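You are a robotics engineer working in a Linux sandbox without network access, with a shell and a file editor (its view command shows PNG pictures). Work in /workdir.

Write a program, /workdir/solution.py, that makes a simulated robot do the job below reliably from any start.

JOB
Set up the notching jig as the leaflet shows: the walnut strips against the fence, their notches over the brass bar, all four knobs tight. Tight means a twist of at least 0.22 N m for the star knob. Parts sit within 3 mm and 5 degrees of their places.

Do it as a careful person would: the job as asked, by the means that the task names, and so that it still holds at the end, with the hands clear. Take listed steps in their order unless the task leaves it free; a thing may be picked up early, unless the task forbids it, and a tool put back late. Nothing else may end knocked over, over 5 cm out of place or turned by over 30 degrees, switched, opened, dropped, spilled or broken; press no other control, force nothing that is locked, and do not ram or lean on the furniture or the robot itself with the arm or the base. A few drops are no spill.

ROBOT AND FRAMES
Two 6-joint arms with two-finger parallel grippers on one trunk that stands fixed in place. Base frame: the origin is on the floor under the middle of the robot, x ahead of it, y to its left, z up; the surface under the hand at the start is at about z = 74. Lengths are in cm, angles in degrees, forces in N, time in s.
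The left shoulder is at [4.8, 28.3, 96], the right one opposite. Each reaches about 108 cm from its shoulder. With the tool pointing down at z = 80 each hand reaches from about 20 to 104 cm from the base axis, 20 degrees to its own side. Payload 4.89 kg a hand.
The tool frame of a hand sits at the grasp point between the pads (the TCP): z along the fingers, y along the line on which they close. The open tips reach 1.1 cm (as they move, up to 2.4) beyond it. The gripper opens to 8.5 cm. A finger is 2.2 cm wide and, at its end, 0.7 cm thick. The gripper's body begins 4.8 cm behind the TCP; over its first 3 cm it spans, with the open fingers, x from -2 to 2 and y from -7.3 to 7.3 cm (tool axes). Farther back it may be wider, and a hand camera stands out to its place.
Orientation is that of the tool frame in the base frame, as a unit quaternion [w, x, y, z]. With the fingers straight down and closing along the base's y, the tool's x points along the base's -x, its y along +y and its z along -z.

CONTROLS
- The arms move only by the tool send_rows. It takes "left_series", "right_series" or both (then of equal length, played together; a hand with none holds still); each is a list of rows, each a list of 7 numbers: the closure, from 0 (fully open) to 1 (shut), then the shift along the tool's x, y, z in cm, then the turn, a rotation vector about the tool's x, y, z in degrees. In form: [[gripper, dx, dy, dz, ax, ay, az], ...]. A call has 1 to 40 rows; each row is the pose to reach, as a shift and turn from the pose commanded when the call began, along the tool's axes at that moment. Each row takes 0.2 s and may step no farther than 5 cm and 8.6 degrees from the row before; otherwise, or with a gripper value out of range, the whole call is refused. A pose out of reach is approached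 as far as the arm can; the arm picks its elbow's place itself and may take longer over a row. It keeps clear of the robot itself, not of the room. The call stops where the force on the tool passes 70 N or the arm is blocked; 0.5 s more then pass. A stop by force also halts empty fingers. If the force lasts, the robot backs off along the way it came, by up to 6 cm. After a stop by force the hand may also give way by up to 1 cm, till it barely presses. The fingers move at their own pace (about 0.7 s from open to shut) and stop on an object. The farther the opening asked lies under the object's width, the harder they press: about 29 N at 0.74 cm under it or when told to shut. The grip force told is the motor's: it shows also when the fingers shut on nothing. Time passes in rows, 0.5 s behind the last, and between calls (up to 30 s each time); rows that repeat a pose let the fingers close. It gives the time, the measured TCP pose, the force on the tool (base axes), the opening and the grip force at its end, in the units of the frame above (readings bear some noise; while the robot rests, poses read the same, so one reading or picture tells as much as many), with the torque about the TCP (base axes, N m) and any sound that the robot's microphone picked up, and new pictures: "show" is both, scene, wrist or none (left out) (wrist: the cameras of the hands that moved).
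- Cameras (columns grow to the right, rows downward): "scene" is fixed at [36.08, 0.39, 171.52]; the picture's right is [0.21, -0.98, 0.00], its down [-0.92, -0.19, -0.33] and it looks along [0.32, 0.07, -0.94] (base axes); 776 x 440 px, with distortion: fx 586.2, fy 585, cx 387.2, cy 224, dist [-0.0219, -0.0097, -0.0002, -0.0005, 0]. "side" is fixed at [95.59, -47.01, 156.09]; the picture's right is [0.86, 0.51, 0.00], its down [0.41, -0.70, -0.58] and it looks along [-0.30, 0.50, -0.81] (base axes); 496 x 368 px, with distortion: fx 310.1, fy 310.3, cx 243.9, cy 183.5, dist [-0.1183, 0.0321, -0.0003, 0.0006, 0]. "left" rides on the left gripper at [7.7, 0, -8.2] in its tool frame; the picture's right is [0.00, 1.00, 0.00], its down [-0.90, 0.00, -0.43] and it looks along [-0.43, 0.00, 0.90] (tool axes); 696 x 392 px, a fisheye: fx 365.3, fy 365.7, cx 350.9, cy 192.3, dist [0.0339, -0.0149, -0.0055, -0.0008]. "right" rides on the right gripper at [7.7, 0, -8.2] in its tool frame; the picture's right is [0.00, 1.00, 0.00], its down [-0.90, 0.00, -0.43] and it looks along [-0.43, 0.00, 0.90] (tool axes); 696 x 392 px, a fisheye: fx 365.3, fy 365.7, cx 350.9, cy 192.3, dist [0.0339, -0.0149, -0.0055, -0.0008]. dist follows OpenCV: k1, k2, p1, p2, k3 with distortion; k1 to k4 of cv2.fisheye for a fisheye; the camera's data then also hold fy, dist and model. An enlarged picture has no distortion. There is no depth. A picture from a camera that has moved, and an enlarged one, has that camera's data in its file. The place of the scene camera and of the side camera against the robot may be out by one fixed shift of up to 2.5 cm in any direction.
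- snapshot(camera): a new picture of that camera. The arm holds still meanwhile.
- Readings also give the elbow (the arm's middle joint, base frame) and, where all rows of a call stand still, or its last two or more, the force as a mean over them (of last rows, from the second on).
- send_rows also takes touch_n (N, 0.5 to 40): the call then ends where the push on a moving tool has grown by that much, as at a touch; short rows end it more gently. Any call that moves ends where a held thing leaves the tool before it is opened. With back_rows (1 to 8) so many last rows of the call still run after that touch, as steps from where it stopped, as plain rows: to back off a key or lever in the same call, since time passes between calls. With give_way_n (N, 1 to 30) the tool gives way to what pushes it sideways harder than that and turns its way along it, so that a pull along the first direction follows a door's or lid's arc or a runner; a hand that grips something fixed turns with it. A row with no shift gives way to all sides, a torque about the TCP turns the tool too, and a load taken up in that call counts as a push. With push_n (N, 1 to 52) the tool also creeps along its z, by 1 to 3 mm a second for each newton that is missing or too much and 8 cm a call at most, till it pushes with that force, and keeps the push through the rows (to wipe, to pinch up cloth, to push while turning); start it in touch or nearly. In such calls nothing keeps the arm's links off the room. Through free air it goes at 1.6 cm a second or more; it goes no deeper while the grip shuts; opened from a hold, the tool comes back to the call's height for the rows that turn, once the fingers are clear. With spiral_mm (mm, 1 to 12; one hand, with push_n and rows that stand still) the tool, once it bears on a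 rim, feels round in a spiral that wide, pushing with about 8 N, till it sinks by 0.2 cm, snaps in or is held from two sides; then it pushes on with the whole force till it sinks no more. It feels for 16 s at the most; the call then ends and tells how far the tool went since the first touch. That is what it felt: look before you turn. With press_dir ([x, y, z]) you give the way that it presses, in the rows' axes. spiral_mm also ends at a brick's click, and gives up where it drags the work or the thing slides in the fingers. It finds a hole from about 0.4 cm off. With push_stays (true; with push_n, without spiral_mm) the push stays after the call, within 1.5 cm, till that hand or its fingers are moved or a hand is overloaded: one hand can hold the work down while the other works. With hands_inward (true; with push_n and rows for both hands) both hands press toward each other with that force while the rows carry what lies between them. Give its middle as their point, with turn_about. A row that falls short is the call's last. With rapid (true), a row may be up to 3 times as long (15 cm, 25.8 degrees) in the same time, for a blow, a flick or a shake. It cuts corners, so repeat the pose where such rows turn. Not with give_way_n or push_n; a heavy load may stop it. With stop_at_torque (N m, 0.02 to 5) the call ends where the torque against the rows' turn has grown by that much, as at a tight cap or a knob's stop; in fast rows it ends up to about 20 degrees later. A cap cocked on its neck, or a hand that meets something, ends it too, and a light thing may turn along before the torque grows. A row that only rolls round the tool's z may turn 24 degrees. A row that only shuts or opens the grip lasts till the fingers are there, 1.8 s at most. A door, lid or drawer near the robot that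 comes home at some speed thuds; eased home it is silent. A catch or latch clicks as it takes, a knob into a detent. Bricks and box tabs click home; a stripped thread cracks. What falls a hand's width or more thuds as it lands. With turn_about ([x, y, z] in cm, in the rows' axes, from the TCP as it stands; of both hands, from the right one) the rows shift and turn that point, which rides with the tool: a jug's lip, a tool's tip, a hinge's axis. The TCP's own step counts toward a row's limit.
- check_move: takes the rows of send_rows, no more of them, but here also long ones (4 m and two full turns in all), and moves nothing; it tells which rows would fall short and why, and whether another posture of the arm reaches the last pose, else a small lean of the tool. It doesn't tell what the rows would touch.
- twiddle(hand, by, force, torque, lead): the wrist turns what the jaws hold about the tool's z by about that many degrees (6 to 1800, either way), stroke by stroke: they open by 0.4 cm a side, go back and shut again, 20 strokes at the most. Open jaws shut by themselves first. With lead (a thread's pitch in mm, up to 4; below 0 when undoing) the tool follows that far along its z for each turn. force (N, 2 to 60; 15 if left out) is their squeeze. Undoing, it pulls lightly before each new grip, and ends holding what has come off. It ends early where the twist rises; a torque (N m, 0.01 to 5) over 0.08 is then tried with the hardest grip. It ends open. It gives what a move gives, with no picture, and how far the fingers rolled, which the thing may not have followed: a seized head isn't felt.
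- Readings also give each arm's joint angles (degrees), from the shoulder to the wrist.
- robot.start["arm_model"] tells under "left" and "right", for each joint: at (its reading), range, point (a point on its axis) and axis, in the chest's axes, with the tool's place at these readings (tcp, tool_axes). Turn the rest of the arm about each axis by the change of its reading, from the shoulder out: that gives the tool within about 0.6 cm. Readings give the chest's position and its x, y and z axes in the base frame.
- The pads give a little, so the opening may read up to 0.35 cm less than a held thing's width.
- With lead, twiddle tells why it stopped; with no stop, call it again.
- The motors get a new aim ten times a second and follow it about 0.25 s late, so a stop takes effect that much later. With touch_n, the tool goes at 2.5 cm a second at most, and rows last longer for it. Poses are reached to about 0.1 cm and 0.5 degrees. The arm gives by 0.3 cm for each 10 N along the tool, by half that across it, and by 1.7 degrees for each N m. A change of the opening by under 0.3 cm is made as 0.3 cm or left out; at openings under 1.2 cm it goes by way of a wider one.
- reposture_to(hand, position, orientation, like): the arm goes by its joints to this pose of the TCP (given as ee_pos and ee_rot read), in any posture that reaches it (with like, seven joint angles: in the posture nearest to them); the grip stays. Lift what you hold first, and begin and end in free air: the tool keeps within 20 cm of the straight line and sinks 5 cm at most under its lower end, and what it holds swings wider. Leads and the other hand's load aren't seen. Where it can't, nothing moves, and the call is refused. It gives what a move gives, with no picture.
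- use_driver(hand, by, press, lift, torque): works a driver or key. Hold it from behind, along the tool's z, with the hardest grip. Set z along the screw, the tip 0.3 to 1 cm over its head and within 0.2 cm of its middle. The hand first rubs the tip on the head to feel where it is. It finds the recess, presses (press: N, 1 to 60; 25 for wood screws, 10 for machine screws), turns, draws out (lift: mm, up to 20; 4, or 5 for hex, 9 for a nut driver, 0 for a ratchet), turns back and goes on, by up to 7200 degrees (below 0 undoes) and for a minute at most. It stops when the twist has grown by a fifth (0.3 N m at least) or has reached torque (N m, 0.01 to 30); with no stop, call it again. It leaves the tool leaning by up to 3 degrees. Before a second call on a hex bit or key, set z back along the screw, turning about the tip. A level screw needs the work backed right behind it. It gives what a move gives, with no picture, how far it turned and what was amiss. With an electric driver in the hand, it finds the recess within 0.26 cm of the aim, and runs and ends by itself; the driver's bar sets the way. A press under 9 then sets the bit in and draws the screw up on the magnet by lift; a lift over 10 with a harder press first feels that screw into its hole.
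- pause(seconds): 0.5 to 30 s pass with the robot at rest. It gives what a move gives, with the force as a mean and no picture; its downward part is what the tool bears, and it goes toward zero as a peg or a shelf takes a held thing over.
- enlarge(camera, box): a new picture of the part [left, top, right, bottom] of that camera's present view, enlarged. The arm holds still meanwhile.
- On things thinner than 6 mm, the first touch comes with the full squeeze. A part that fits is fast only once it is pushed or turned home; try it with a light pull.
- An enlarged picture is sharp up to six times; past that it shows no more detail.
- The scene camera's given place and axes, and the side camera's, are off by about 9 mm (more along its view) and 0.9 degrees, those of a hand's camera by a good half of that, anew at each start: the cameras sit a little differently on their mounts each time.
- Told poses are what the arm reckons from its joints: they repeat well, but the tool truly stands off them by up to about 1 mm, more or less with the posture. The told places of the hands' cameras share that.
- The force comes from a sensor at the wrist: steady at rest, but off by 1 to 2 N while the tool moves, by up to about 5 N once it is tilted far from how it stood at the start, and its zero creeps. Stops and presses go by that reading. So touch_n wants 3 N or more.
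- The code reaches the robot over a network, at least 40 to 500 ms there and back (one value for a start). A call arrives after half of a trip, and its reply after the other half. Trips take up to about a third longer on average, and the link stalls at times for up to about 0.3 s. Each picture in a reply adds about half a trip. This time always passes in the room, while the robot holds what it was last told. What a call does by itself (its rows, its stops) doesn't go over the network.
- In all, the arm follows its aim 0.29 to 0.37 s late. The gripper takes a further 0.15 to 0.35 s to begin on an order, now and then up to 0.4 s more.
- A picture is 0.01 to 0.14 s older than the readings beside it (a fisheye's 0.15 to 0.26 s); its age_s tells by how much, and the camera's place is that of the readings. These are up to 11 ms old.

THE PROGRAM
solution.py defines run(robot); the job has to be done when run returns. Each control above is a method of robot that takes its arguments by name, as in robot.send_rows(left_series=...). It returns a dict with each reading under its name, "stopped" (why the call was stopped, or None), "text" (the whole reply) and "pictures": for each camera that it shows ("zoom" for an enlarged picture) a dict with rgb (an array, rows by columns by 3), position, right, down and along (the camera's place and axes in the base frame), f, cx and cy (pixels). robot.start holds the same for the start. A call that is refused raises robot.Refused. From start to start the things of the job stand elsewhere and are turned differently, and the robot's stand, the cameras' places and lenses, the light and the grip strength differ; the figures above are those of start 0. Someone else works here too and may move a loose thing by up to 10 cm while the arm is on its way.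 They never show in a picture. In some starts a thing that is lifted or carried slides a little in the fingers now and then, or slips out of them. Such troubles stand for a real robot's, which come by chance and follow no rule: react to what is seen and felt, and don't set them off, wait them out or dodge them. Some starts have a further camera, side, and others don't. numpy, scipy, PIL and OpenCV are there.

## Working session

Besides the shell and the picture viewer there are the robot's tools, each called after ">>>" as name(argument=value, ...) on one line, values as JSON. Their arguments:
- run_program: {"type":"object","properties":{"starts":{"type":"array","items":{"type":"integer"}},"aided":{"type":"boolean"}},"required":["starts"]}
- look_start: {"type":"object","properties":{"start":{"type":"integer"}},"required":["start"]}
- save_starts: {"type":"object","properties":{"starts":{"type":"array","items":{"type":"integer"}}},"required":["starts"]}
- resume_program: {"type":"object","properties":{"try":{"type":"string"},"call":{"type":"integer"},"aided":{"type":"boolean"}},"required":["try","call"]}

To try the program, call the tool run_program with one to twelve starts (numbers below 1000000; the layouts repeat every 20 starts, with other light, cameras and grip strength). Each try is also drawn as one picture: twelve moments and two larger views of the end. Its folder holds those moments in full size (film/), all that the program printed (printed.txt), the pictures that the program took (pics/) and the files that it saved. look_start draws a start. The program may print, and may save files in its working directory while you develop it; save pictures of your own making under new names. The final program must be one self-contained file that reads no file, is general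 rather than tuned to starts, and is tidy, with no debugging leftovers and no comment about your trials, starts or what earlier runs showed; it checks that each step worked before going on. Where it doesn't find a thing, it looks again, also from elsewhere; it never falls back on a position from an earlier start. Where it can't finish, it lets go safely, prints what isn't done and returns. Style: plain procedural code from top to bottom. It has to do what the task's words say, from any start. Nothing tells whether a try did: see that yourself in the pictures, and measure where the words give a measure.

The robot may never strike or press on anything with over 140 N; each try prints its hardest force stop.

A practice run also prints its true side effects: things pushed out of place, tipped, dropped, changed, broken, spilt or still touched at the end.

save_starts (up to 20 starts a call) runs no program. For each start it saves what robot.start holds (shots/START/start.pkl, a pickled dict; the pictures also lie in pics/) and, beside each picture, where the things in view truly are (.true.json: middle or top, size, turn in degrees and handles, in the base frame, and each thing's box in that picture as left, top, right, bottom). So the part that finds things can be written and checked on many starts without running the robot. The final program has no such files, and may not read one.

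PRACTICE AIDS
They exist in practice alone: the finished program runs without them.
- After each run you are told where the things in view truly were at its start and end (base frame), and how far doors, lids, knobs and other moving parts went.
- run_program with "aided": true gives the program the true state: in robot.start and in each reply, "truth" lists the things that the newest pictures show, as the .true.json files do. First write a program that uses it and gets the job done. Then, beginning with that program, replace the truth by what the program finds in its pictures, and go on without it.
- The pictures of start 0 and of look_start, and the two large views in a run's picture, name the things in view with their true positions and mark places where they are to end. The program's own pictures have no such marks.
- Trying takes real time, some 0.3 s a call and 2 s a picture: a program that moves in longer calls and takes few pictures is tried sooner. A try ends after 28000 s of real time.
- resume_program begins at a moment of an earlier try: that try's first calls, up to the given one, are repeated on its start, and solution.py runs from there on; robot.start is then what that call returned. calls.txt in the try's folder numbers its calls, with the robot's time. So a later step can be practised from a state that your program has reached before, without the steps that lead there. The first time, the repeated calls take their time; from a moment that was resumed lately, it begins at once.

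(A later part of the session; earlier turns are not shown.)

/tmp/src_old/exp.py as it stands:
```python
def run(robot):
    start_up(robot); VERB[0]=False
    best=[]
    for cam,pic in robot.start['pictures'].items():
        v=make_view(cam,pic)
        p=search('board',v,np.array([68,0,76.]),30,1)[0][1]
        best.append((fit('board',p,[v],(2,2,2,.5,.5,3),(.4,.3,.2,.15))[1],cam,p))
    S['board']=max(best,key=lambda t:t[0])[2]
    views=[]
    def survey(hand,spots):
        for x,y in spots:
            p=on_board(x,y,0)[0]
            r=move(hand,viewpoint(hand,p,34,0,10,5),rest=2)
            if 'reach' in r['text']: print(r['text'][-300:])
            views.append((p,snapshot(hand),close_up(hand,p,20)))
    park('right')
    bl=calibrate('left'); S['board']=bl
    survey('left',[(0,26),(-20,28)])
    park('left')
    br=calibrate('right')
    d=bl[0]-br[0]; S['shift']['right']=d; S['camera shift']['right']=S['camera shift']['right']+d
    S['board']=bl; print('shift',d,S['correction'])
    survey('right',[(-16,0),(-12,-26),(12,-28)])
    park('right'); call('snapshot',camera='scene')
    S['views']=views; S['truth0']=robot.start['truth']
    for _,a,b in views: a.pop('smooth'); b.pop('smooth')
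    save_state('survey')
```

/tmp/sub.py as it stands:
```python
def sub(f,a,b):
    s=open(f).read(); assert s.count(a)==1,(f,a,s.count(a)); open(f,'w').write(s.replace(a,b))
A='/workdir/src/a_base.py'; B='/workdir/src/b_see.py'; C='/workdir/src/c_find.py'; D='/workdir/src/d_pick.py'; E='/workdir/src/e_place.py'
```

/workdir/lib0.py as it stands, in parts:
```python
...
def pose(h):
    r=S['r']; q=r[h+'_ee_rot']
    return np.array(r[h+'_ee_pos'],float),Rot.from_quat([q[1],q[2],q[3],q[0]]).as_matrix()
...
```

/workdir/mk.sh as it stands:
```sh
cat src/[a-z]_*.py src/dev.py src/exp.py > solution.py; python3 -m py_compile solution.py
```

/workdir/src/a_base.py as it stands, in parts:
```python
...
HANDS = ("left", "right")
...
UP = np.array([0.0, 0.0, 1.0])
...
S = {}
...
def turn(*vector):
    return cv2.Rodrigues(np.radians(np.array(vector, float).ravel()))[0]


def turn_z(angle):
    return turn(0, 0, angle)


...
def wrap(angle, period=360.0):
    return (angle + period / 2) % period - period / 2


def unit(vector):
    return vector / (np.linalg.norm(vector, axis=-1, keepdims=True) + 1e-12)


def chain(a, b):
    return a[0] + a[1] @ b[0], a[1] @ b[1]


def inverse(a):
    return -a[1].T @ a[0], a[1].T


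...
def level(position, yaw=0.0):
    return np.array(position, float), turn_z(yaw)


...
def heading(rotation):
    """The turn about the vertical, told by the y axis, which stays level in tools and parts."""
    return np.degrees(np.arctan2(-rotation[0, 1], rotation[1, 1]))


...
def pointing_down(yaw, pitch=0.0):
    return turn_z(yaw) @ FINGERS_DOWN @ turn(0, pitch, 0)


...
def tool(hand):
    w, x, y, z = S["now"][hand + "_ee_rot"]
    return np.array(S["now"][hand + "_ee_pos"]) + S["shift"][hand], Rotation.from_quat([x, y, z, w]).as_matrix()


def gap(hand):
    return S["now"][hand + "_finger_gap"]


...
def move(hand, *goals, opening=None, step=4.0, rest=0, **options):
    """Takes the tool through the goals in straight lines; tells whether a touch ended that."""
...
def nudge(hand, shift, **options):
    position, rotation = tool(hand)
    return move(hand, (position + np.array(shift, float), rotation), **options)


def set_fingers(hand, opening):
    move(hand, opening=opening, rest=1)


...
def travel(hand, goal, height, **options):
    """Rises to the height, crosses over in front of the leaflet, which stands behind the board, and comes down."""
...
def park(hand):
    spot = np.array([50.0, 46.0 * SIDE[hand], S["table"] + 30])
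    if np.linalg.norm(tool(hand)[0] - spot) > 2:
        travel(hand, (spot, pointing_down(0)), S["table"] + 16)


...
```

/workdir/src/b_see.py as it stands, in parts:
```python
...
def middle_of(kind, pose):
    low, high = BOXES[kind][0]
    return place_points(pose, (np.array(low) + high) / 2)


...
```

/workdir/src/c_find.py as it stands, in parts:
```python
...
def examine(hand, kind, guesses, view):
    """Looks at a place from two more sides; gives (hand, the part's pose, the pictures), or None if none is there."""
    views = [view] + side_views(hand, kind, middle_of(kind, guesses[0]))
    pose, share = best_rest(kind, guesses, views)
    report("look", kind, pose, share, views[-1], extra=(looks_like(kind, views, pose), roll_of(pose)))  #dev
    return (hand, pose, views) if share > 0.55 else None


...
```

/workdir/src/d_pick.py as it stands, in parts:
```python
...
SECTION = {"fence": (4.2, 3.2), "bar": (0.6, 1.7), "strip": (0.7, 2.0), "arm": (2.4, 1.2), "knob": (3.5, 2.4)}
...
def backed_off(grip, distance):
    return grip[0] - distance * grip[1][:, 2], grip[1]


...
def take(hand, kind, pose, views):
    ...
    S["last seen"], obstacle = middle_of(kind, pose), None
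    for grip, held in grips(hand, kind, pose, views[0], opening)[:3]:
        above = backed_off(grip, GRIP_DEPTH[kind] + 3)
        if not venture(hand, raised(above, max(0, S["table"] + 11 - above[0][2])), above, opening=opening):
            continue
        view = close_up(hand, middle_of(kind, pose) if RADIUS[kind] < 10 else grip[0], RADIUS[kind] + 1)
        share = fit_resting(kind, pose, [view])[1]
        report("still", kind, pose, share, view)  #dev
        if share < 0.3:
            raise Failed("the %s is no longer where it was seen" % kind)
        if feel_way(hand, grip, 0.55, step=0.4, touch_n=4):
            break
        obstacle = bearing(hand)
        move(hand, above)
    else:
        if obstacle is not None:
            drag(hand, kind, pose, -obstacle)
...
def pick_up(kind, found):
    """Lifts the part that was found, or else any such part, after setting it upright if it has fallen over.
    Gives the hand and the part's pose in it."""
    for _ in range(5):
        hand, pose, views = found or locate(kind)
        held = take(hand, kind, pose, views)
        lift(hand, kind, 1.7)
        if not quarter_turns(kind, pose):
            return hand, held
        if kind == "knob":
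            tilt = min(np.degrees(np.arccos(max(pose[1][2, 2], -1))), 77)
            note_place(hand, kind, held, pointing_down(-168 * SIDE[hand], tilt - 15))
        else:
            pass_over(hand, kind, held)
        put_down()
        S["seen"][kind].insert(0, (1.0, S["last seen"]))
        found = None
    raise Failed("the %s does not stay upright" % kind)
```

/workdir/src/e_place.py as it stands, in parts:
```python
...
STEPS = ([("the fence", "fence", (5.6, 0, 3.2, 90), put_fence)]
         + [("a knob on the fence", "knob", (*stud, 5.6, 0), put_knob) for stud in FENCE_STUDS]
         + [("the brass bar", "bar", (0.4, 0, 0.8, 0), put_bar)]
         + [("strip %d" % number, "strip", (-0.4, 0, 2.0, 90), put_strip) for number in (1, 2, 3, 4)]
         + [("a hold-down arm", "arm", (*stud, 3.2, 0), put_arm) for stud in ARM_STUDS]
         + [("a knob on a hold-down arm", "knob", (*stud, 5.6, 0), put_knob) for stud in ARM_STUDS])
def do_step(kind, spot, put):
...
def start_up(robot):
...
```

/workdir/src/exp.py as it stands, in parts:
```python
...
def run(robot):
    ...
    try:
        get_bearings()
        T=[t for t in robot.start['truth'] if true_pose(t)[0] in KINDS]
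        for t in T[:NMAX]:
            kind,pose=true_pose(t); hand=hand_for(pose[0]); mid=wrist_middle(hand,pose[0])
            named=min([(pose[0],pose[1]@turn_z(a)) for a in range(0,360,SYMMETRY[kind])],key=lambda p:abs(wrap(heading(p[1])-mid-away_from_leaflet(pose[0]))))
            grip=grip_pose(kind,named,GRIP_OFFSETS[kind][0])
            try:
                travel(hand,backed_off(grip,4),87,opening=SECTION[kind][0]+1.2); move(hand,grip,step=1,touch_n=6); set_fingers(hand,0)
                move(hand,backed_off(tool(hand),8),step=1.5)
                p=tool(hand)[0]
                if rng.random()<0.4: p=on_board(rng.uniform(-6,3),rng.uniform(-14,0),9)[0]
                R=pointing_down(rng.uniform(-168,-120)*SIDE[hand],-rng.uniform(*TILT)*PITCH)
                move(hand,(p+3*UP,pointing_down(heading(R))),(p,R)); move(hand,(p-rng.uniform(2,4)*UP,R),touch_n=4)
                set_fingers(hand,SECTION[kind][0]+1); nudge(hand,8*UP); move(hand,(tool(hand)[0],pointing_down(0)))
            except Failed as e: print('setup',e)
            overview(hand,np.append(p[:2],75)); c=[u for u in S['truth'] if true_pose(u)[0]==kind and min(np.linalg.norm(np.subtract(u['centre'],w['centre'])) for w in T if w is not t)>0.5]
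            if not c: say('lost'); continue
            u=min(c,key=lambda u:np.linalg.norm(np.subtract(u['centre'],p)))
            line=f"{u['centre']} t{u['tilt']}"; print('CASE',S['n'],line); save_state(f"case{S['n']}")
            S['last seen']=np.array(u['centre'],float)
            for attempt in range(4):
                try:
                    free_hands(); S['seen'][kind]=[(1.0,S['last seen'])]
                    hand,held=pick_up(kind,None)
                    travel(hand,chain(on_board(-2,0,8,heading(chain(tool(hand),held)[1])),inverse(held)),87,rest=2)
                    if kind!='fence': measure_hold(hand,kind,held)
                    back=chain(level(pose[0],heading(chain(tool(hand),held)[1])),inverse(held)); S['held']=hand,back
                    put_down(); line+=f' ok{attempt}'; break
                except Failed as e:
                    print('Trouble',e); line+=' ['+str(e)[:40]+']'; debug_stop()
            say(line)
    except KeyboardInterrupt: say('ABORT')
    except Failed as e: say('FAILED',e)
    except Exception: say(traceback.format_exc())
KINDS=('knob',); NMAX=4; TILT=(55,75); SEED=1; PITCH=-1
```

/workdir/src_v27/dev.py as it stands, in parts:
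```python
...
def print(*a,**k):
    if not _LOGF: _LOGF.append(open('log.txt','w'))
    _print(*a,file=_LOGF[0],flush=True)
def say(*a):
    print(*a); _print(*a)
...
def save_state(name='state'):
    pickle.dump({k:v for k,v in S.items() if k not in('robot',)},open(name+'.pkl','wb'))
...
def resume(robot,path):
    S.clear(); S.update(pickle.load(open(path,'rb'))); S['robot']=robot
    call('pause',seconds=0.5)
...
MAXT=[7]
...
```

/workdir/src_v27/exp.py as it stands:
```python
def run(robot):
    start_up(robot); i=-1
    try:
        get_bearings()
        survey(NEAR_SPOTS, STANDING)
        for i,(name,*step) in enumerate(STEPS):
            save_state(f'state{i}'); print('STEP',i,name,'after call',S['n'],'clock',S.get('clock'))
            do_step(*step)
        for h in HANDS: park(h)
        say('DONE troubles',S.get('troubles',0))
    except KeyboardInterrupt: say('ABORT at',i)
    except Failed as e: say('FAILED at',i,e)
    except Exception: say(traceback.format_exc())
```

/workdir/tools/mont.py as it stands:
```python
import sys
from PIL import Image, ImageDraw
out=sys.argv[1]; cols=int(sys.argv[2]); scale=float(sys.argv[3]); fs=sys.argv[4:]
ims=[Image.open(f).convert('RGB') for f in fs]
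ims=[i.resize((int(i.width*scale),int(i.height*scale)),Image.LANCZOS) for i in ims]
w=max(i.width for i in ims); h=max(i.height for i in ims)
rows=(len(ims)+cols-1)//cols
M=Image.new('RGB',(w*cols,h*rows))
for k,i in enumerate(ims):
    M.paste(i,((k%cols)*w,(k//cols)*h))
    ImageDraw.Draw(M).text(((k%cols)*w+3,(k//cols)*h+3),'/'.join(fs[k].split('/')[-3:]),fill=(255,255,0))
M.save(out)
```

```bash
cd /workdir; sed -n '/^still #54/,/^look #69/p' runs/030_start164/log.txt | sed -E 's/ T\[[^]]*\]//; s/ +/ /g' | cut -c1-150 | head -12; ls runs/030_start164/film; python3 - <<'EOF'
import pickle
st=pickle.load(open('shots/4/start.pkl','rb'))
m=st['arm_model']['right']
for j in m if isinstance(m,list) else m.items(): print(j)
EOF
```

```text
still #54 knob [ 74.99 -29.49 73.93] y-135.88 t[ -0. 179.47] q=0.72 ERR[-0.01 0.01 -2.47] -1
 #55 126.5 send r {'touch_n': 4} p[ 74.87 -30.04 76.63] y73.7 l15.0 F[-0.6 -0.7 0.6] g5.12/0.1 
 #56 129.0 send r p[ 74.86 -30.04 76.63] y73.7 l15.0 F[-0.7 -0.7 0.7] g4.0/44.0 
 #57 130.3 send r p[ 74.87 -30.02 76.89] y73.7 l15.0 F[-0.5 -0.1 0.1] g4.0/44.3 
 #58 132.1 send r {'touch_n': 6} p[ 74.84 -30.03 78.67] y73.7 l15.0 F[-0.9 -0.5 0. ] g4.0/44.3 
 #59 139.1 send r p[58.14 -1.88 79.98] y168.0 l62.1 F[ 1.7 0.5 -2.1] g4.0/44.1 
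 #60 141.3 send r {'touch_n': 4} p[58.15 -1.87 78.75] y167.9 l61.6 F[ 1.6 0.2 -1.2] g4.0/44.0 stopped in row 6 (right hand): TOUCH'
 #61 143.0 send r p[58.15 -1.87 78.75] y167.9 l61.6 F[ 1.4 0.2 -1.9] g5.28/0.1 
 #62 145.2 send r p[54.65 -1.14 85.85] y167.9 l61.6 F[ 2. 0.4 -2.4] g5.28/0.1 
seen knob [(1.0, [60.0, -2.0])]
 #63 151.7 send r p[59.97 -2.15 97.62] y6.0 l11.8 F[-0.8 0.8 -0.1] g8.53/0.1 
 #64 153.2 send r p[60.31 -2.26 98.02] y0.2 l9.8 F[-0.1 0. 0.4] g8.53/0.0 
00_0s.png
01_28s.png
02_48s.png
03_77s.png
04_108s.png
05_152s.png
06_190s.png
07_242s.png
08_306s.png
09_387s.png
10_456s.png
11_565s.png
('at', [-4.51, 0.16, 0.0, 108.6, 108.76, 90.04, -4.53])
('range', [[-170.0, 170.0], [-95.0, 112.0], [0.0, 0.0], [2.0, 164.0], [-66.0, 273.0], [-170.0, 170.0], [-175.0, 175.0]])
('point', [[6.0, -42.0, 0.0], [7.09, -28.24, 0.0], [7.09, -28.24, 0.0], [6.18, -41.31, 42.5], [43.18, -44.23, 29.89], [44.18, -31.57, 29.89], [54.14, -32.37, 19.89]])
('axis', [[0.0, 0.0, 1.0], [0.0787, 0.9969, 0.0], [0.0, 0.0, 0.0], [0.0787, 0.9969, 0.0], [-0.0787, -0.9969, 0.0], [-0.9969, 0.0787, 0.0001], [-0.0001, -0.0006, -1.0]])
('slides', [False, False, False, False, False, False, False])
('tcp', [54.14, -32.37, 5.68])
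('tool_axes', [[-1.0, -0.0003, 0.0001], [-0.0003, 1.0, -0.0006], [-0.0001, -0.0006, -1.0]])
```

```bash
cd /workdir; python3 tools/mont.py /tmp/m.png 2 0.8 runs/030_start164/film/11_565s.png runs/030_start164/film/10_456s.png
```

```text
(no output)
```

View /tmp/m.png

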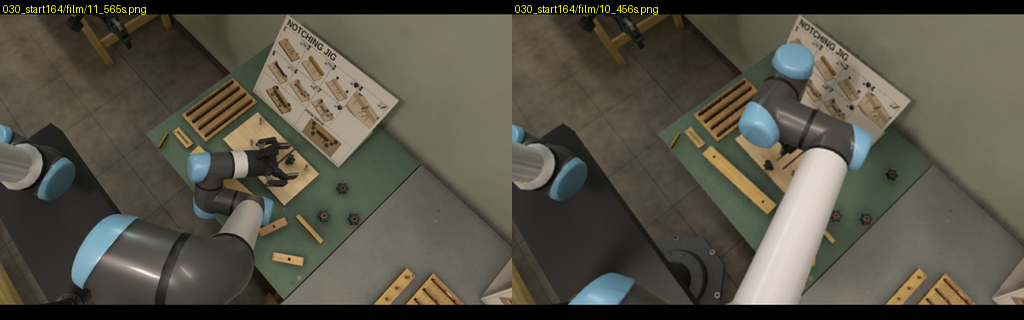

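```bash
cd /workdir; sed -i 's/-1))), 77)/-1))), 70)/' src/d_pick.py; grep -n "70)" src/d_pick.py
cat > src/exp_resume.py.txt <<'EOF'
def run(robot):
    start_up(robot); resume(robot,STATE); MAXT[0]=8; S['held']=None
    for h in HANDS: S['closure'][h]=float(np.clip(1-gap(h)/8.5,0,1))
    try:
        kind=STEPS[FIRST][1]; S['seen'][kind].insert(0,(1.0,np.array(LAST,float)))
        for i,(name,*step) in list(enumerate(STEPS))[FIRST:END]:
            save_state(f'state{i}'); print('STEP',i,name,'after call',S['n'],'clock',S.get('clock'))
            do_step(*step)
        for h in HANDS: park(h)
        say('DONE troubles',S.get('troubles',0))
    except KeyboardInterrupt: say('ABORT at',i)
    except Failed as e: say('FAILED at',i,e)
    except Exception: say(traceback.format_exc())
_appeal=appeal
def appeal(kind,score,pose,spot): return _appeal(kind,score,pose,spot)-0.1*np.linalg.norm((middle_of(kind,pose)-spot)[:2])
EOF
cp src/exp_resume.py.txt src/exp.py; echo "STATE='/workdir/runs/028_start160/state2.pkl'; FIRST=2; END=3; LAST=(71,-14.7,75)" >> src/exp.py; sh mk.sh
```

```text
244:            tilt = min(np.degrees(np.arccos(max(pose[1][2, 2], -1))), 70)
```

>>> resume_program(try="028_start160", call=210, aided=true)

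```text
start 160: the program crashed; ended at 556 s after 0 calls; force stops 0; side effects: none; picture: runs/031_start160/film.png
truly, at the start (base frame, cm): notching board middle [69.5, 2.9, 77.3], turned -90.0 degrees; pine fence middle [54.9, 3.2, 75.6], turned -93.0 degrees; brass index bar middle [48.7, 25.8, 74.8], turned 139.0 degrees; walnut strip middle [69.5, 34.2, 75.7], turned 0.0 degrees; walnut strip middle [69.5, 30.6, 75.7], turned 0.0 degrees; walnut strip middle [69.5, 27.0, 75.7], turned 0.0 degrees; walnut strip middle [69.5, 23.4, 75.7], turned 0.0 degrees; hold-down arm middle [61.8, -24.4, 75.6], turned -147.0 degrees; hold-down arm middle [47.9, -10.2, 74.8], turned 14.0 degrees; star knob middle [83.5, -22.6, 75.2], turned -47.0 degrees; star knob middle [71.6, -22.5, 75.2], turned -89.0 degrees; star knob middle [77.0, -16.4, 75.2], turned 82.0 degrees; star knob middle [85.7, -30.7, 75.2], turned 58.0 degrees; corner peg middle [61.7, -53.0, 76.2], turned -90.0 degrees; corner peg middle [66.2, -53.0, 76.2], turned -90.0 degrees
truly, at the end (base frame, cm): notching board middle [69.5, 2.9, 77.3], turned -90.0 degrees; pine fence middle [75.1, 3.0, 77.6], turned -90.0 degrees; brass index bar middle [48.7, 25.8, 74.8], turned 139.0 degrees; walnut strip middle [69.5, 34.2, 75.7], turned 0.0 degrees; walnut strip middle [69.5, 30.6, 75.7], turned 0.0 degrees; walnut strip middle [69.5, 27.0, 75.7], turned 0.0 degrees; walnut strip middle [69.5, 23.4, 75.7], turned 0.0 degrees; hold-down arm middle [61.8, -24.4, 75.6], turned -147.0 degrees; hold-down arm middle [47.9, -10.2, 74.8], turned 14.0 degrees; star knob middle [75.0, 14.1, 80.4], turned -66.0 degrees; star knob middle [71.2, -14.7, 75.9], turned 69.0 degrees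; star knob middle [77.7, -16.5, 75.2], turned 79.0 degrees; star knob middle [85.7, -30.7, 75.2], turned 58.0 degrees; leaflet middle [96.0, 3.6, 87.3], turned -88.0 degrees
Traceback (most recent call last):
  File "solution.py", line 1608, in run
    start_up(robot); resume(robot,STATE); MAXT[0]=8; S['held']=None
    ~~~~~~~~^^^^^^^
  File "solution.py", line 1529, in start_up
    S["lens"][hand] = make_view(hand, cameras[hand])
                                      ~~~~~~~^^^^^^
KeyError: 'left'
```

```bash
cd /workdir; sed -i 's/start_up(robot); resume(robot,STATE)/resume(robot,STATE)/' src/exp_resume.py.txt src/exp.py; sh mk.sh
```

```text
(no output)
```

>>> resume_program(try="028_start160", call=210, aided=true)

```text
start 160: the program ran to its end; ended at 875 s after 103 calls; force stops 0; side effects: none; picture: runs/032_start160/film.png
truly, at the start (base frame, cm): notching board middle [69.5, 2.9, 77.3], turned -90.0 degrees; pine fence middle [54.9, 3.2, 75.6], turned -93.0 degrees; brass index bar middle [48.7, 25.8, 74.8], turned 139.0 degrees; walnut strip middle [69.5, 34.2, 75.7], turned 0.0 degrees; walnut strip middle [69.5, 30.6, 75.7], turned 0.0 degrees; walnut strip middle [69.5, 27.0, 75.7], turned 0.0 degrees; walnut strip middle [69.5, 23.4, 75.7], turned 0.0 degrees; hold-down arm middle [61.8, -24.4, 75.6], turned -147.0 degrees; hold-down arm middle [47.9, -10.2, 74.8], turned 14.0 degrees; star knob middle [83.5, -22.6, 75.2], turned -47.0 degrees; star knob middle [71.6, -22.5, 75.2], turned -89.0 degrees; star knob middle [77.0, -16.4, 75.2], turned 82.0 degrees; star knob middle [85.7, -30.7, 75.2], turned 58.0 degrees; corner peg middle [61.7, -53.0, 76.2], turned -90.0 degrees; corner peg middle [66.2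, -53.0, 76.2], turned -90.0 degrees
truly, at the end (base frame, cm): notching board middle [69.5, 2.9, 77.3], turned -90.0 degrees; pine fence middle [75.1, 2.9, 77.6], turned -90.0 degrees; brass index bar middle [48.7, 25.8, 74.8], turned 139.0 degrees; walnut strip middle [69.5, 34.2, 75.7], turned 0.0 degrees; walnut strip middle [69.5, 30.6, 75.7], turned 0.0 degrees; walnut strip middle [69.5, 27.0, 75.7], turned 0.0 degrees; walnut strip middle [69.5, 23.4, 75.7], turned 0.0 degrees; hold-down arm middle [61.8, -24.4, 75.6], turned -147.0 degrees; hold-down arm middle [47.9, -10.2, 74.8], turned 14.0 degrees; star knob middle [75.0, 14.1, 80.4], turned -66.0 degrees; star knob middle [75.1, -8.3, 80.4], turned 155.0 degrees; star knob middle [77.7, -16.5, 75.2], turned 79.0 degrees; star knob middle [85.7, -30.7, 75.2], turned 58.0 degrees; corner peg middle [61.7, -53.0, 76.2], turned -90.0 degrees; corner peg middle [66.2, -53.0, 76.2], turned -90.0 degrees; numbered cross strip middle [56.2, -64.5, 75.6], turned -90.0 degrees
DONE troubles 3
```

```bash
cd /workdir; cat > tools/ev.sh <<'EOF'
#!/bin/sh
# events of a log, short
grep -E "^(STEP|CASE|DROP|Trouble|The |look|still|check|FAILED|DONE)|push_n|reach|blocked|thud|leant" $1/log.txt | sed -E 's/ +/ /g; s/after call//; s/the commanded pose.*//' | grep -vE "^still.*q=(0.[89]|1)" | cut -c1-${2:-150}
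EOF
chmod +x tools/ev.sh; tools/ev.sh runs/032_start160 170
```

```text
STEP 2 a knob on the fence  183 clock 557.0
look #189 knob [ 70.13 -14.3 76.24] y-127.33 t[84.82 16.52] q=0.57 [ 0.95 86.08] ERR[-1.07 0.4 -0.86] 14
still #191 knob [ 70.13 -14.3 76.24] y-127.33 t[84.82 16.52] q=0.45 ERR[-1.07 0.4 -0.86] 14
 #194 591.3 send r {'push_n': 6} p[ 70.14 -14.28 78.22] y-16.7 l14.9 F[-2.3 0.4 4.9] T[0.11, 0.03, 0.05] g5.11/1.0 
 #198 601.0 send r {'push_n': 3} p[ 71.99 -18.3 79.83] y-16.6 l0.1 F[-0.5 1.6 3.2] T[-0.09, 0.03, 0.0] g0.0/15.9 
Trouble: there is no room for the fingers round the knob.
look #211 knob [74.32 -8.4 82.51] y0.40 t[ 0.41 25.28] q=0.03 [0.15 0.46] ERR[-3.38 8.1 6.11] 11
look #217 knob [ 70.92 -18.03 75.82] y-99.05 t[88.42 -4.89] q=0.72 [ 0.98 88.52] ERR[-1.08 0.37 -1.08] -24
still #219 knob [ 70.92 -18.03 75.82] y-99.05 t[88.42 -4.89] q=0.41 ERR[-1.08 0.37 -1.08] -24
look #235 knob [63.16 3.33 78.45] y18.18 t[-0.17 0.6 ] q=0.89 [ 1. -0.17] ERR[0.06 0.03 0.05] 0
 #247 736.2 send r {'push_n': 8} p[75.11 -8.26 83.94] y15.7 l0.7 F[-1.3 0. 8.6] T[-0.11, 0.09, 0.01] g3.43/25.5 
 #248 740.2 send r {'push_n': 8, 'spiral_mm': 2} p[75.15 -8.23 83.29] y15.7 l0.3 F[1.4 0.4 1.4] T[-0.09, 0.08, 0.0] g3.43/25.7 the right tool went since the first touch: 
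check #284 knob [75.19 -8.28 81.57] y5.41 t[-0. 0.24] q=0.90 d=[ 0.02 -0. 0. ] y0.42 t[-0. 0.24] 0.94 ERR[ 0.09 0.02 -0.03] 0
DONE troubles 3
```

```bash
cd /workdir; python3 - <<'EOF'
exec(open('/tmp/sub.py').read())
sub(C,'return (hand, pose, views) if share > 0.55 else None','return (hand, pose, views) if share > (0.4 if kind == "knob" else 0.55) else None')
sub(D,'if share < 0.3:','if share < 0.25:')
f='/workdir/src/exp_right.py.txt'
s=open(f).read()
a=s.index("                move(hand,backed_off(tool(hand),8),step=1.5)"); b=s.index("            except Failed as e: print('setup',e)")
s=s[:a]+'''                move(hand,backed_off(tool(hand),rng.uniform(3,7)),step=1.5)
                way=unit((S['board'][0]-pose[0])*(1,1,0))*rng.uniform(0,8)*(tool(hand)[0][2]>82.5)
                move(hand,(tool(hand)[0]+way,turn_z(rng.uniform(-15,15))@tool(hand)[1]@turn(rng.choice([-1,1])*rng.uniform(*TILT),0,0)))
                p=tool(hand)[0]
                set_fingers(hand,SECTION[kind][0]+0.8); nudge(hand,8*UP); move(hand,(tool(hand)[0],pointing_down(0)))
'''+s[b:]
s=s.replace("            try:\n                travel(hand,backed_off(grip,4)","            p=pose[0]\n            try:\n                travel(hand,backed_off(grip,4)")
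s=s.replace("for w in T if w is not t)>0.5]","for w in T+[{'centre':[0,0,0]}] if w is not t)>1]")
s=s.replace("KINDS=('knob',); NMAX=4; TILT=(55,75); SEED=1; PITCH=-1","KINDS=('strip','bar','arm','fence'); NMAX=8; TILT=(10,35); SEED=1")
s=s.replace("line=f\"{u['centre']}","line=f\"{kind} {u['centre']}")
s=s.replace("back=chain(level(pose[0],heading(chain(tool(hand),held)[1])),inverse(held)); S['held']=hand,back","yw=heading(chain(tool(hand),held)[1]); yw+=wrap(heading(pose[1])-yw,180); back=chain(level(pose[0],yw),inverse(held)); S['held']=hand,back")
open('/workdir/src/exp_right2.py.txt','w').write(s)
EOF
cp src/exp_right2.py.txt src/exp.py; sh mk.sh && echo ok
```

```text
ok
```

>>> run_program(starts=[165,167], aided=true)

```text
start 165: the program ran to its end; ended at 961 s after 437 calls; force stops 0; side effects: notch strip0 on the floor; picture: runs/033_start165/film.png
truly, at the start (base frame, cm): notching board middle [75.5, -7.2, 77.3], turned -90.0 degrees; pine fence middle [57.4, -7.2, 75.6], turned 83.0 degrees; brass index bar middle [52.3, 23.6, 74.8], turned -6.0 degrees; walnut strip middle [74.5, 24.2, 75.7], turned 0.0 degrees; walnut strip middle [74.5, 20.6, 75.7], turned 0.0 degrees; walnut strip middle [74.5, 17.0, 75.7], turned 0.0 degrees; walnut strip middle [74.5, 13.4, 75.7], turned 0.0 degrees; hold-down arm middle [68.9, -32.9, 75.6], turned -90.0 degrees; hold-down arm middle [58.4, -28.8, 74.8], turned 40.0 degrees; star knob middle [75.0, -27.5, 75.2], turned -106.0 degrees; star knob middle [75.5, -39.0, 75.2], turned 144.0 degrees; star knob middle [84.6, -30.9, 75.2], turned 113.0 degrees; star knob middle [81.7, -37.1, 75.2], turned -88.0 degrees; leaflet middle [99.8, -10.9, 87.3], turned -87.0 degrees;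 corner peg middle [66.7, -63.0, 76.2], turned -90.0 degrees; corner peg middle [71.2, -63.0, 76.2], turned -90.0 degrees
truly, at the end (base frame, cm): notching board middle [75.5, -7.2, 77.3], turned -90.0 degrees; pine fence middle [57.4, -7.1, 75.6], turned 83.0 degrees; brass index bar middle [52.4, 23.6, 74.8], turned -6.0 degrees; walnut strip middle [80.4, 56.3, 0.3], turned -142.0 degrees; walnut strip middle [74.2, 12.8, 75.5], turned -8.0 degrees; walnut strip middle [74.6, 20.6, 75.7], turned 0.0 degrees; walnut strip middle [74.6, 13.4, 76.9], turned 0.0 degrees; hold-down arm middle [69.0, -32.8, 75.6], turned -90.0 degrees; hold-down arm middle [59.1, -29.5, 74.8], turned -140.0 degrees; star knob middle [75.4, -29.3, 75.2], turned -82.0 degrees; star knob middle [75.5, -39.0, 75.2], turned 144.0 degrees; star knob middle [84.6, -30.9, 75.2], turned 113.0 degrees; star knob middle [81.7, -37.1, 75.2], turned -88.0 degrees; corner peg middle [66.7, -63.0, 76.2], turned -90.0 degrees; corner peg middle [71.2, -63.0, 76.2], turned -90.0 degrees; corner peg middle [75.7, -63.0, 76.2], turned -90.0 degrees
fence [60.7, -7.8, 75.6] t0 ok0
bar [53.0, 23.6, 74.3] t90 [the bar is no longer where it was seen] ok1
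strip [80.4, 56.3, 0.3] t90 ok0
strip [80.4, 56.3, 0.3] t90 ok0
strip [80.4, 56.3, 0.3] t90 ok0
strip [74.2, 12.8, 75.5] t90 ok0
arm [71.2, -24.8, 74.8] t14 [there is no room for the fingers round t] [there is no room for the fingers round t] ok2
arm [55.8, -25.3, 75.2] t90 ok0

start 167: the program ran to its end; ended at 1252 s after 585 calls; force stops 0; side effects: none; picture: runs/033_start167/film.png
truly, at the start (base frame, cm): notching board middle [65.5, -2.2, 77.3], turned -90.0 degrees; pine fence middle [48.2, -1.6, 75.6], turned -81.0 degrees; brass index bar middle [47.5, 23.3, 75.5], turned 0.0 degrees; walnut strip middle [64.5, 29.2, 75.7], turned 0.0 degrees; walnut strip middle [64.5, 25.6, 75.7], turned 0.0 degrees; walnut strip middle [64.5, 22.0, 75.7], turned 0.0 degrees; walnut strip middle [64.5, 18.4, 75.7], turned 0.0 degrees; hold-down arm middle [46.0, -35.3, 74.8], turned -2.0 degrees; hold-down arm middle [52.8, -24.2, 74.8], turned -114.0 degrees; star knob middle [65.1, -22.4, 75.2], turned 156.0 degrees; star knob middle [63.2, -31.6, 75.2], turned -115.0 degrees; star knob middle [70.0, -29.9, 75.2], turned -135.0 degrees; star knob middle [80.1, -32.7, 75.2], turned 119.0 degrees; corner peg middle [70.2, -58.0, 76.2], turned -90.0 degrees; corner peg middle [65.7, -58.0, 76.2], turned -90.0 degrees; corner peg middle [61.2, -58.0, 76.2], turned -90.0 degrees
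truly, at the end (base frame, cm): notching board middle [65.5, -2.2, 77.3], turned -90.0 degrees; pine fence middle [48.3, -1.7, 75.6], turned -81.0 degrees; brass index bar middle [51.3, 26.4, 74.3], turned 91.0 degrees; walnut strip middle [67.0, 23.2, 76.2], turned 1.0 degrees; walnut strip middle [64.5, 29.2, 75.7], turned 0.0 degrees; walnut strip middle [64.3, 21.9, 75.7], turned 0.0 degrees; walnut strip middle [64.6, 18.4, 75.7], turned 180.0 degrees; hold-down arm middle [46.2, -34.7, 74.7], turned -3.0 degrees; hold-down arm middle [53.2, -24.4, 75.6], turned -114.0 degrees; star knob middle [65.1, -22.4, 75.2], turned 156.0 degrees; star knob middle [63.2, -31.6, 75.2], turned -115.0 degrees; star knob middle [70.0, -29.9, 75.2], turned -135.0 degrees; star knob middle [80.1, -32.7, 75.2], turned 119.0 degrees; corner peg middle [56.7, -58.0, 76.2], turned -90.0 degrees; corner peg middle [61.2, -58.0, 76.2], turned -90.0 degrees; leaflet middle [88.6, 3.4, 87.3], turned -86.0 degrees
fence [49.3, 2.1, 75.6] t0 ok0
bar [51.3, 25.2, 74.3] t90 [there is no room for the fingers round t] [there is no room for the fingers round t] [there is no room for the fingers round t] [there is no room for the fingers round t]
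strip [64.4, 24.7, 76.2] t0 [there is no room for the fingers round t] ok1
strip [67.2, 23.2, 76.2] t0 [there is no room for the fingers round t] [there is no room for the fingers round t] [there is no room for the fingers round t] [there is no room for the fingers round t]
strip [64.7, 22.0, 75.7] t0 [there is no room for the fingers round t] [there is no room for the fingers round t] [there is no room for the fingers round t] [there is no room for the fingers round t]
strip [64.6, 17.9, 75.5] t90 ok0
arm [44.8, -34.5, 74.8] t14 ok0
arm [58.2, -23.2, 75.6] t0 ok0
```

```bash
cd /workdir; tools/ev.sh runs/033_start167 140 | grep -v Trouble | sed -n '3,60p'
```

```text
CASE 69 bar [51.3, 25.2, 74.3] t90
look #75 bar [52.13 25.2 74.22] y129.31 t[ 85.5 -30.71] q=0.89 [ 0.99 89.45] ERR[ 0.83 -0. -0.93] 39
 #80 168.6 send l {'push_n': 6} p[51.3 27.03 77.54] y90.2 l0.5 F[-0.4 2. 7.5] T[-0.01, -0.16, 0.06] g2.92/0.5 
 #86 181.1 send l {'push_n': 6} p[51.27 23.42 77.53] y90.5 l0.5 F[-0.5 1.5 7.3] T[-0.03, -0.16, 0.01] g2.92/1.3 
 #90 189.8 send l {'push_n': 3} p[49.43 27.92 77.03] y90.3 l1.2 F[ 20.2 -12.7 0.2] T[-0.16, -0.41, 0.19] g0.0/29.5 
look #102 bar [49.05 26.84 74.18] y-79.46 t[ -11.13 -122.79] q=0.86 [ 0.99 -91. ] ERR[-0.85 0.04 -0.97] 71
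 #107 227.1 send l {'push_n': 6} p[49.95 28.66 76.94] y-90.2 l0.3 F[-2. 0.7 5.4] T[0.01, -0.14, 0.02] g2.89/0.0 
 #113 239.8 send l {'push_n': 6} p[49.95 24.97 77.53] y-90.2 l0.3 F[ 0.1 -2.7 7.2] T[0.0, 0.19, 0.0] g2.92/0.5 
 #117 248.4 send l {'push_n': 3} p[52.03 27.12 77.05] y-90.1 l3.6 F[-52. -4.3 8.9] T[0.06, 0.96, -0.1] g0.0/31.0 
look #129 bar [50.4 26.92 74.13] y21.00 t[-76.03 -54.75] q=0.93 [ 1. -89.29] ERR[-0.8 0.02 -1.02] 26
 #134 284.9 send l {'push_n': 6} p[51.25 28.51 78.41] y-89.4 l2.0 F[ 0. -0.2 4.7] T[0.0, -0.08, -0.03] g2.96/0.1 
 #140 296.9 send l {'push_n': 6} p[51.3 24.93 78.42] y-89.4 l1.8 F[-1. -2.3 4.8] T[0.08, -0.15, -0.04] g2.96/0.0 
 #144 305.5 send l {'push_n': 3} p[49.42 24.64 77.03] y-89.7 l1.8 F[26.3 15.8 1.1] T[0.36, -0.49, -0.3] g0.0/31.7 
look #156 bar [49.12 25.71 74.23] y67.41 t[-88.05 -17.84] q=0.92 [ 1. -89.37] ERR[-0.88 0.01 -0.92] 4
 #161 342.9 send l {'push_n': 6} p[50.03 27.46 77.53] y-90.2 l0.2 F[-1.8 -0.6 5.9] T[0.07, 0.15, -0.01] g2.92/1.2 
 #167 355.4 send l {'push_n': 6} p[49.95 23.84 77.55] y-90.2 l0.3 F[-1.1 0.2 5.8] T[0.02, 0.1, -0.02] g2.89/0.8 
 #171 363.9 send l {'push_n': 3} p[51.99 26.9 77.05] y-90.2 l2.8 F[-42.2 -22.1 8.1] T[-0.07, 0.77, -0.14] g0.0/32.1 
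CASE 184 strip [64.4, 24.7, 76.2] t0
look #190 strip [64.4 24.77 77.16] y-179.14 t[-0.16 -0.1 ] q=0.92 [ 0.99 -0.16] ERR[ 0. 0.07 -0.04] -0
 #195 411.1 send l {'push_n': 6} p[60.41 24.74 79.06] y0.9 l0.0 F[-1.8 -1.1 6.9] T[0.22, -0.03, 0.01] g1.96/0.0 
 #202 426.2 send l {'push_n': 6} p[68.42 24.88 79.07] y-174.4 l0.3 F[-1.5 -0.7 6.2] T[0.15, 0.07, 0.02] g1.96/0.3 
 #206 435.0 send l {'push_n': 3} p[67.88 22.74 79.56] y-174.3 l0.5 F[-2.1 0.1 3.2] T[0.03, -0.08, 0.0] g0.0/31.9 
look #219 strip [64.54 25.66 76.7 ] y0.08 t[ 0.68 -0.03] q=0.78 [0.97 0.68] ERR[ 0.04 0.06 -0. ] 0
CASE 242 strip [67.2, 23.2, 76.2] t0
look #248 strip [64.53 22.05 76.72] y-179.82 t[-0.4 0.05] q=0.82 [ 0.98 -0.4 ] ERR[0.03 0.05 0.02] 0
 #253 533.6 send l {'push_n': 6} p[60.51 22.04 79.6 ] y0.2 l0.3 F[-4.1 -0.5 11.4] T[0.24, 0.11, 0.03] g1.96/0.4 
 #260 548.2 send l {'push_n': 6} p[68.57 22.04 79.56] y-177.0 l0.3 F[-1.5 -0.9 6.6] T[0.11, 0.11, 0.03] g1.96/0.2 
 #264 557.1 send l {'push_n': 3} p[68.35 20.94 79.01] y-177.1 l0.1 F[-1. -0.2 0.3] T[0.0, -0.13, -0.01] g0.0/28.7 
look #277 strip [64.73 21.97 76.69] y-179.85 t[ 0.14 -0.13] q=0.85 [0.95 0.14] ERR[ 0.03 0.07 -0.01] 0
 #282 596.6 send l {'push_n': 6} p[60.75 21.9 79.59] y0.2 l0.3 F[-0.6 -0.1 6.6] T[0.13, 0.14, 0.03] g1.92/0.0 
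 #289 611.2 send l {'push_n': 6} p[68.75 21.91 79.6 ] y-177.1 l0.3 F[-1.6 -0.9 6.9] T[0.18, 0.06, 0.01] g1.92/0.4 
 #293 620.3 send l {'push_n': 3} p[65.84 18.59 78.59] y-176.7 l0.7 F[-5.8 11.6 7.2] T[0.22, 0.16, -0.06] g0.0/30.1 
look #306 strip [64.71 21.97 76.68] y-179.84 t[ 0.11 -0.08] q=0.83 [0.96 0.11] ERR[ 0.01 0.07 -0.02] 0
 #311 659.3 send l {'push_n': 6} p[60.72 21.97 79.6 ] y0.2 l0.2 F[-0.9 -0.4 5.6] T[0.11, 0.05, 0.0] g1.96/0.3 
 #318 673.9 send l {'push_n': 6} p[68.71 21.94 79.58] y-176.8 l0.2 F[-1.9 -0.8 6.9] T[0.16, 0.0, -0.01] g1.96/0.6 
 #322 682.5 send l {'push_n': 3} p[67.18 19.05 78.43] y-177.4 l0.3 F[-4. 5. 3.9] T[0.07, 0.08, -0.07] g0.0/32.4 
look #335 strip [64.73 21.98 76.66] y-179.85 t[ 0.21 -0.09] q=0.77 [0.95 0.21] ERR[ 0.03 0.08 -0.04] 0
 #340 721.0 send l {'push_n': 6} p[60.69 21.95 79.57] y0.3 l0.0 F[-1.9 -0.5 5.5] T[0.16, -0.05, 0.01] g1.92/0.6 
 #347 736.0 send l {'push_n': 6} p[68.67 21.95 79.6 ] y-177.3 l0.2 F[-1.5 -0.7 6.5] T[0.19, 0.1, -0.02] g1.92/0.7 
 #351 744.7 send l {'push_n': 3} p[67.99 19.59 78.52] y-176.7 l0.3 F[-0.1 -0.4 0.2] T[0.03, 0.01, 0.0] g0.0/31.4 
CASE 365 strip [64.7, 22.0, 75.7] t0
look #371 strip [64.7 22.02 76.68] y0.16 t[-0.08 0.08] q=0.81 [ 0.96 -0.08] ERR[ 0. 0.02 -0.02] 0
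 #376 794.3 send l {'push_n': 6} p[60.74 22. 79.59] y0.2 l0.3 F[-1.8 -0.5 7. ] T[0.16, 0.04, -0.02] g1.92/0.6 
 #383 809.0 send l {'push_n': 6} p[68.71 21.99 79.59] y-176.8 l0.1 F[-1.5 -1.3 6.6] T[0.14, 0.06, 0.0] g1.89/0.1 
 #387 817.8 send l {'push_n': 3} p[68.44 20.57 78.89] y-177.3 l0.2 F[-0.4 -0.4 0.1] T[0.03, -0.05, -0.02] g0.0/32.1 
look #400 strip [64.72 21.98 76.68] y0.19 t[-0.25 0.12] q=0.85 [ 0.96 -0.25] ERR[ 0.02 0.08 -0.02] 0
 #405 856.8 send l {'push_n': 6} p[60.79 21.91 79.59] y0.2 l0.3 F[-1.2 -0.6 6.8] T[0.17, 0.15, -0.01] g1.89/0.2 
 #412 871.4 send l {'push_n': 6} p[68.75 21.94 79.6 ] y-176.8 l0.0 F[-2. -1. 6.6] T[0.21, 0.02, 0.01] g1.89/0.2 
 #416 880.2 send l {'push_n': 3} p[65.4 18.93 78.49] y-177.6 l1.2 F[-9.7 24.6 6.3] T[0.37, 0.14, -0.25] g0.0/32.1 
look #429 strip [64.71 21.98 76.68] y-179.82 t[-0.75 -0.1 ] q=0.80 [ 0.98 -0.75] ERR[ 0.01 0.08 -0.02] 0
 #434 919.4 send l {'push_n': 6} p[60.71 22. 79.58] y0.1 l0.1 F[-1.5 -0.6 6.8] T[0.17, -0.07, -0.02] g1.92/0.6 
 #441 934.1 send l {'push_n': 6} p[68.73 21.98 79.59] y-177.1 l0.1 F[-2.1 -1. 6.8] T[0.2, 0.02, 0.02] g1.92/0.4 
 #445 943.1 send l {'push_n': 3} p[66.79 18.62 78.3 ] y-177.1 l0.2 F[-0.5 -0.1 0.1] T[-0.02, -0.05, 0.0] g0.0/30.6 
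look #458 strip [64.72 21.97 76.65] y0.17 t[-0. 0.07] q=0.80 [ 0.95 -0. ] ERR[ 0.02 0.07 -0.05] 0
 #463 982.5 send l {'push_n': 6} p[60.72 21.91 79.59] y0.3 l0.2 F[-1.4 -0.3 5.7] T[0.12, 0.04, -0.02] g1.92/0.1 
 #470 997.3 send l {'push_n': 6} p[68.78 21.96 79.58] y-176.9 l0.2 F[-1. 0.2 6.9] T[0.05, -0.03, 0.01] g1.92/0.3 
 #474 1005.9 send l {'push_n': 3} p[61.18 20.21 78.58] y-177.4 l0.5 F[-0.2 0.2 0. ] T[-0.05, -0.02, -0.02] g0.0/30.6 
CASE 488 strip [64.6, 17.9, 75.5] t90
```

```bash
cd /workdir; python3 tools/mont.py /tmp/m.png 4 0.5 runs/033_start167/d075_look_bar.jpg runs/033_start167/d077_still_bar.jpg runs/033_start167/d129_look_bar.jpg runs/033_start167/d156_look_bar.jpg runs/033_start167/d190_look_strip.jpg runs/033_start167/d248_look_strip.jpg runs/033_start167/d250_still_strip.jpg $(ls runs/033_start165/d*_look_arm.jpg | head -1)
```

```text
(no output)
```

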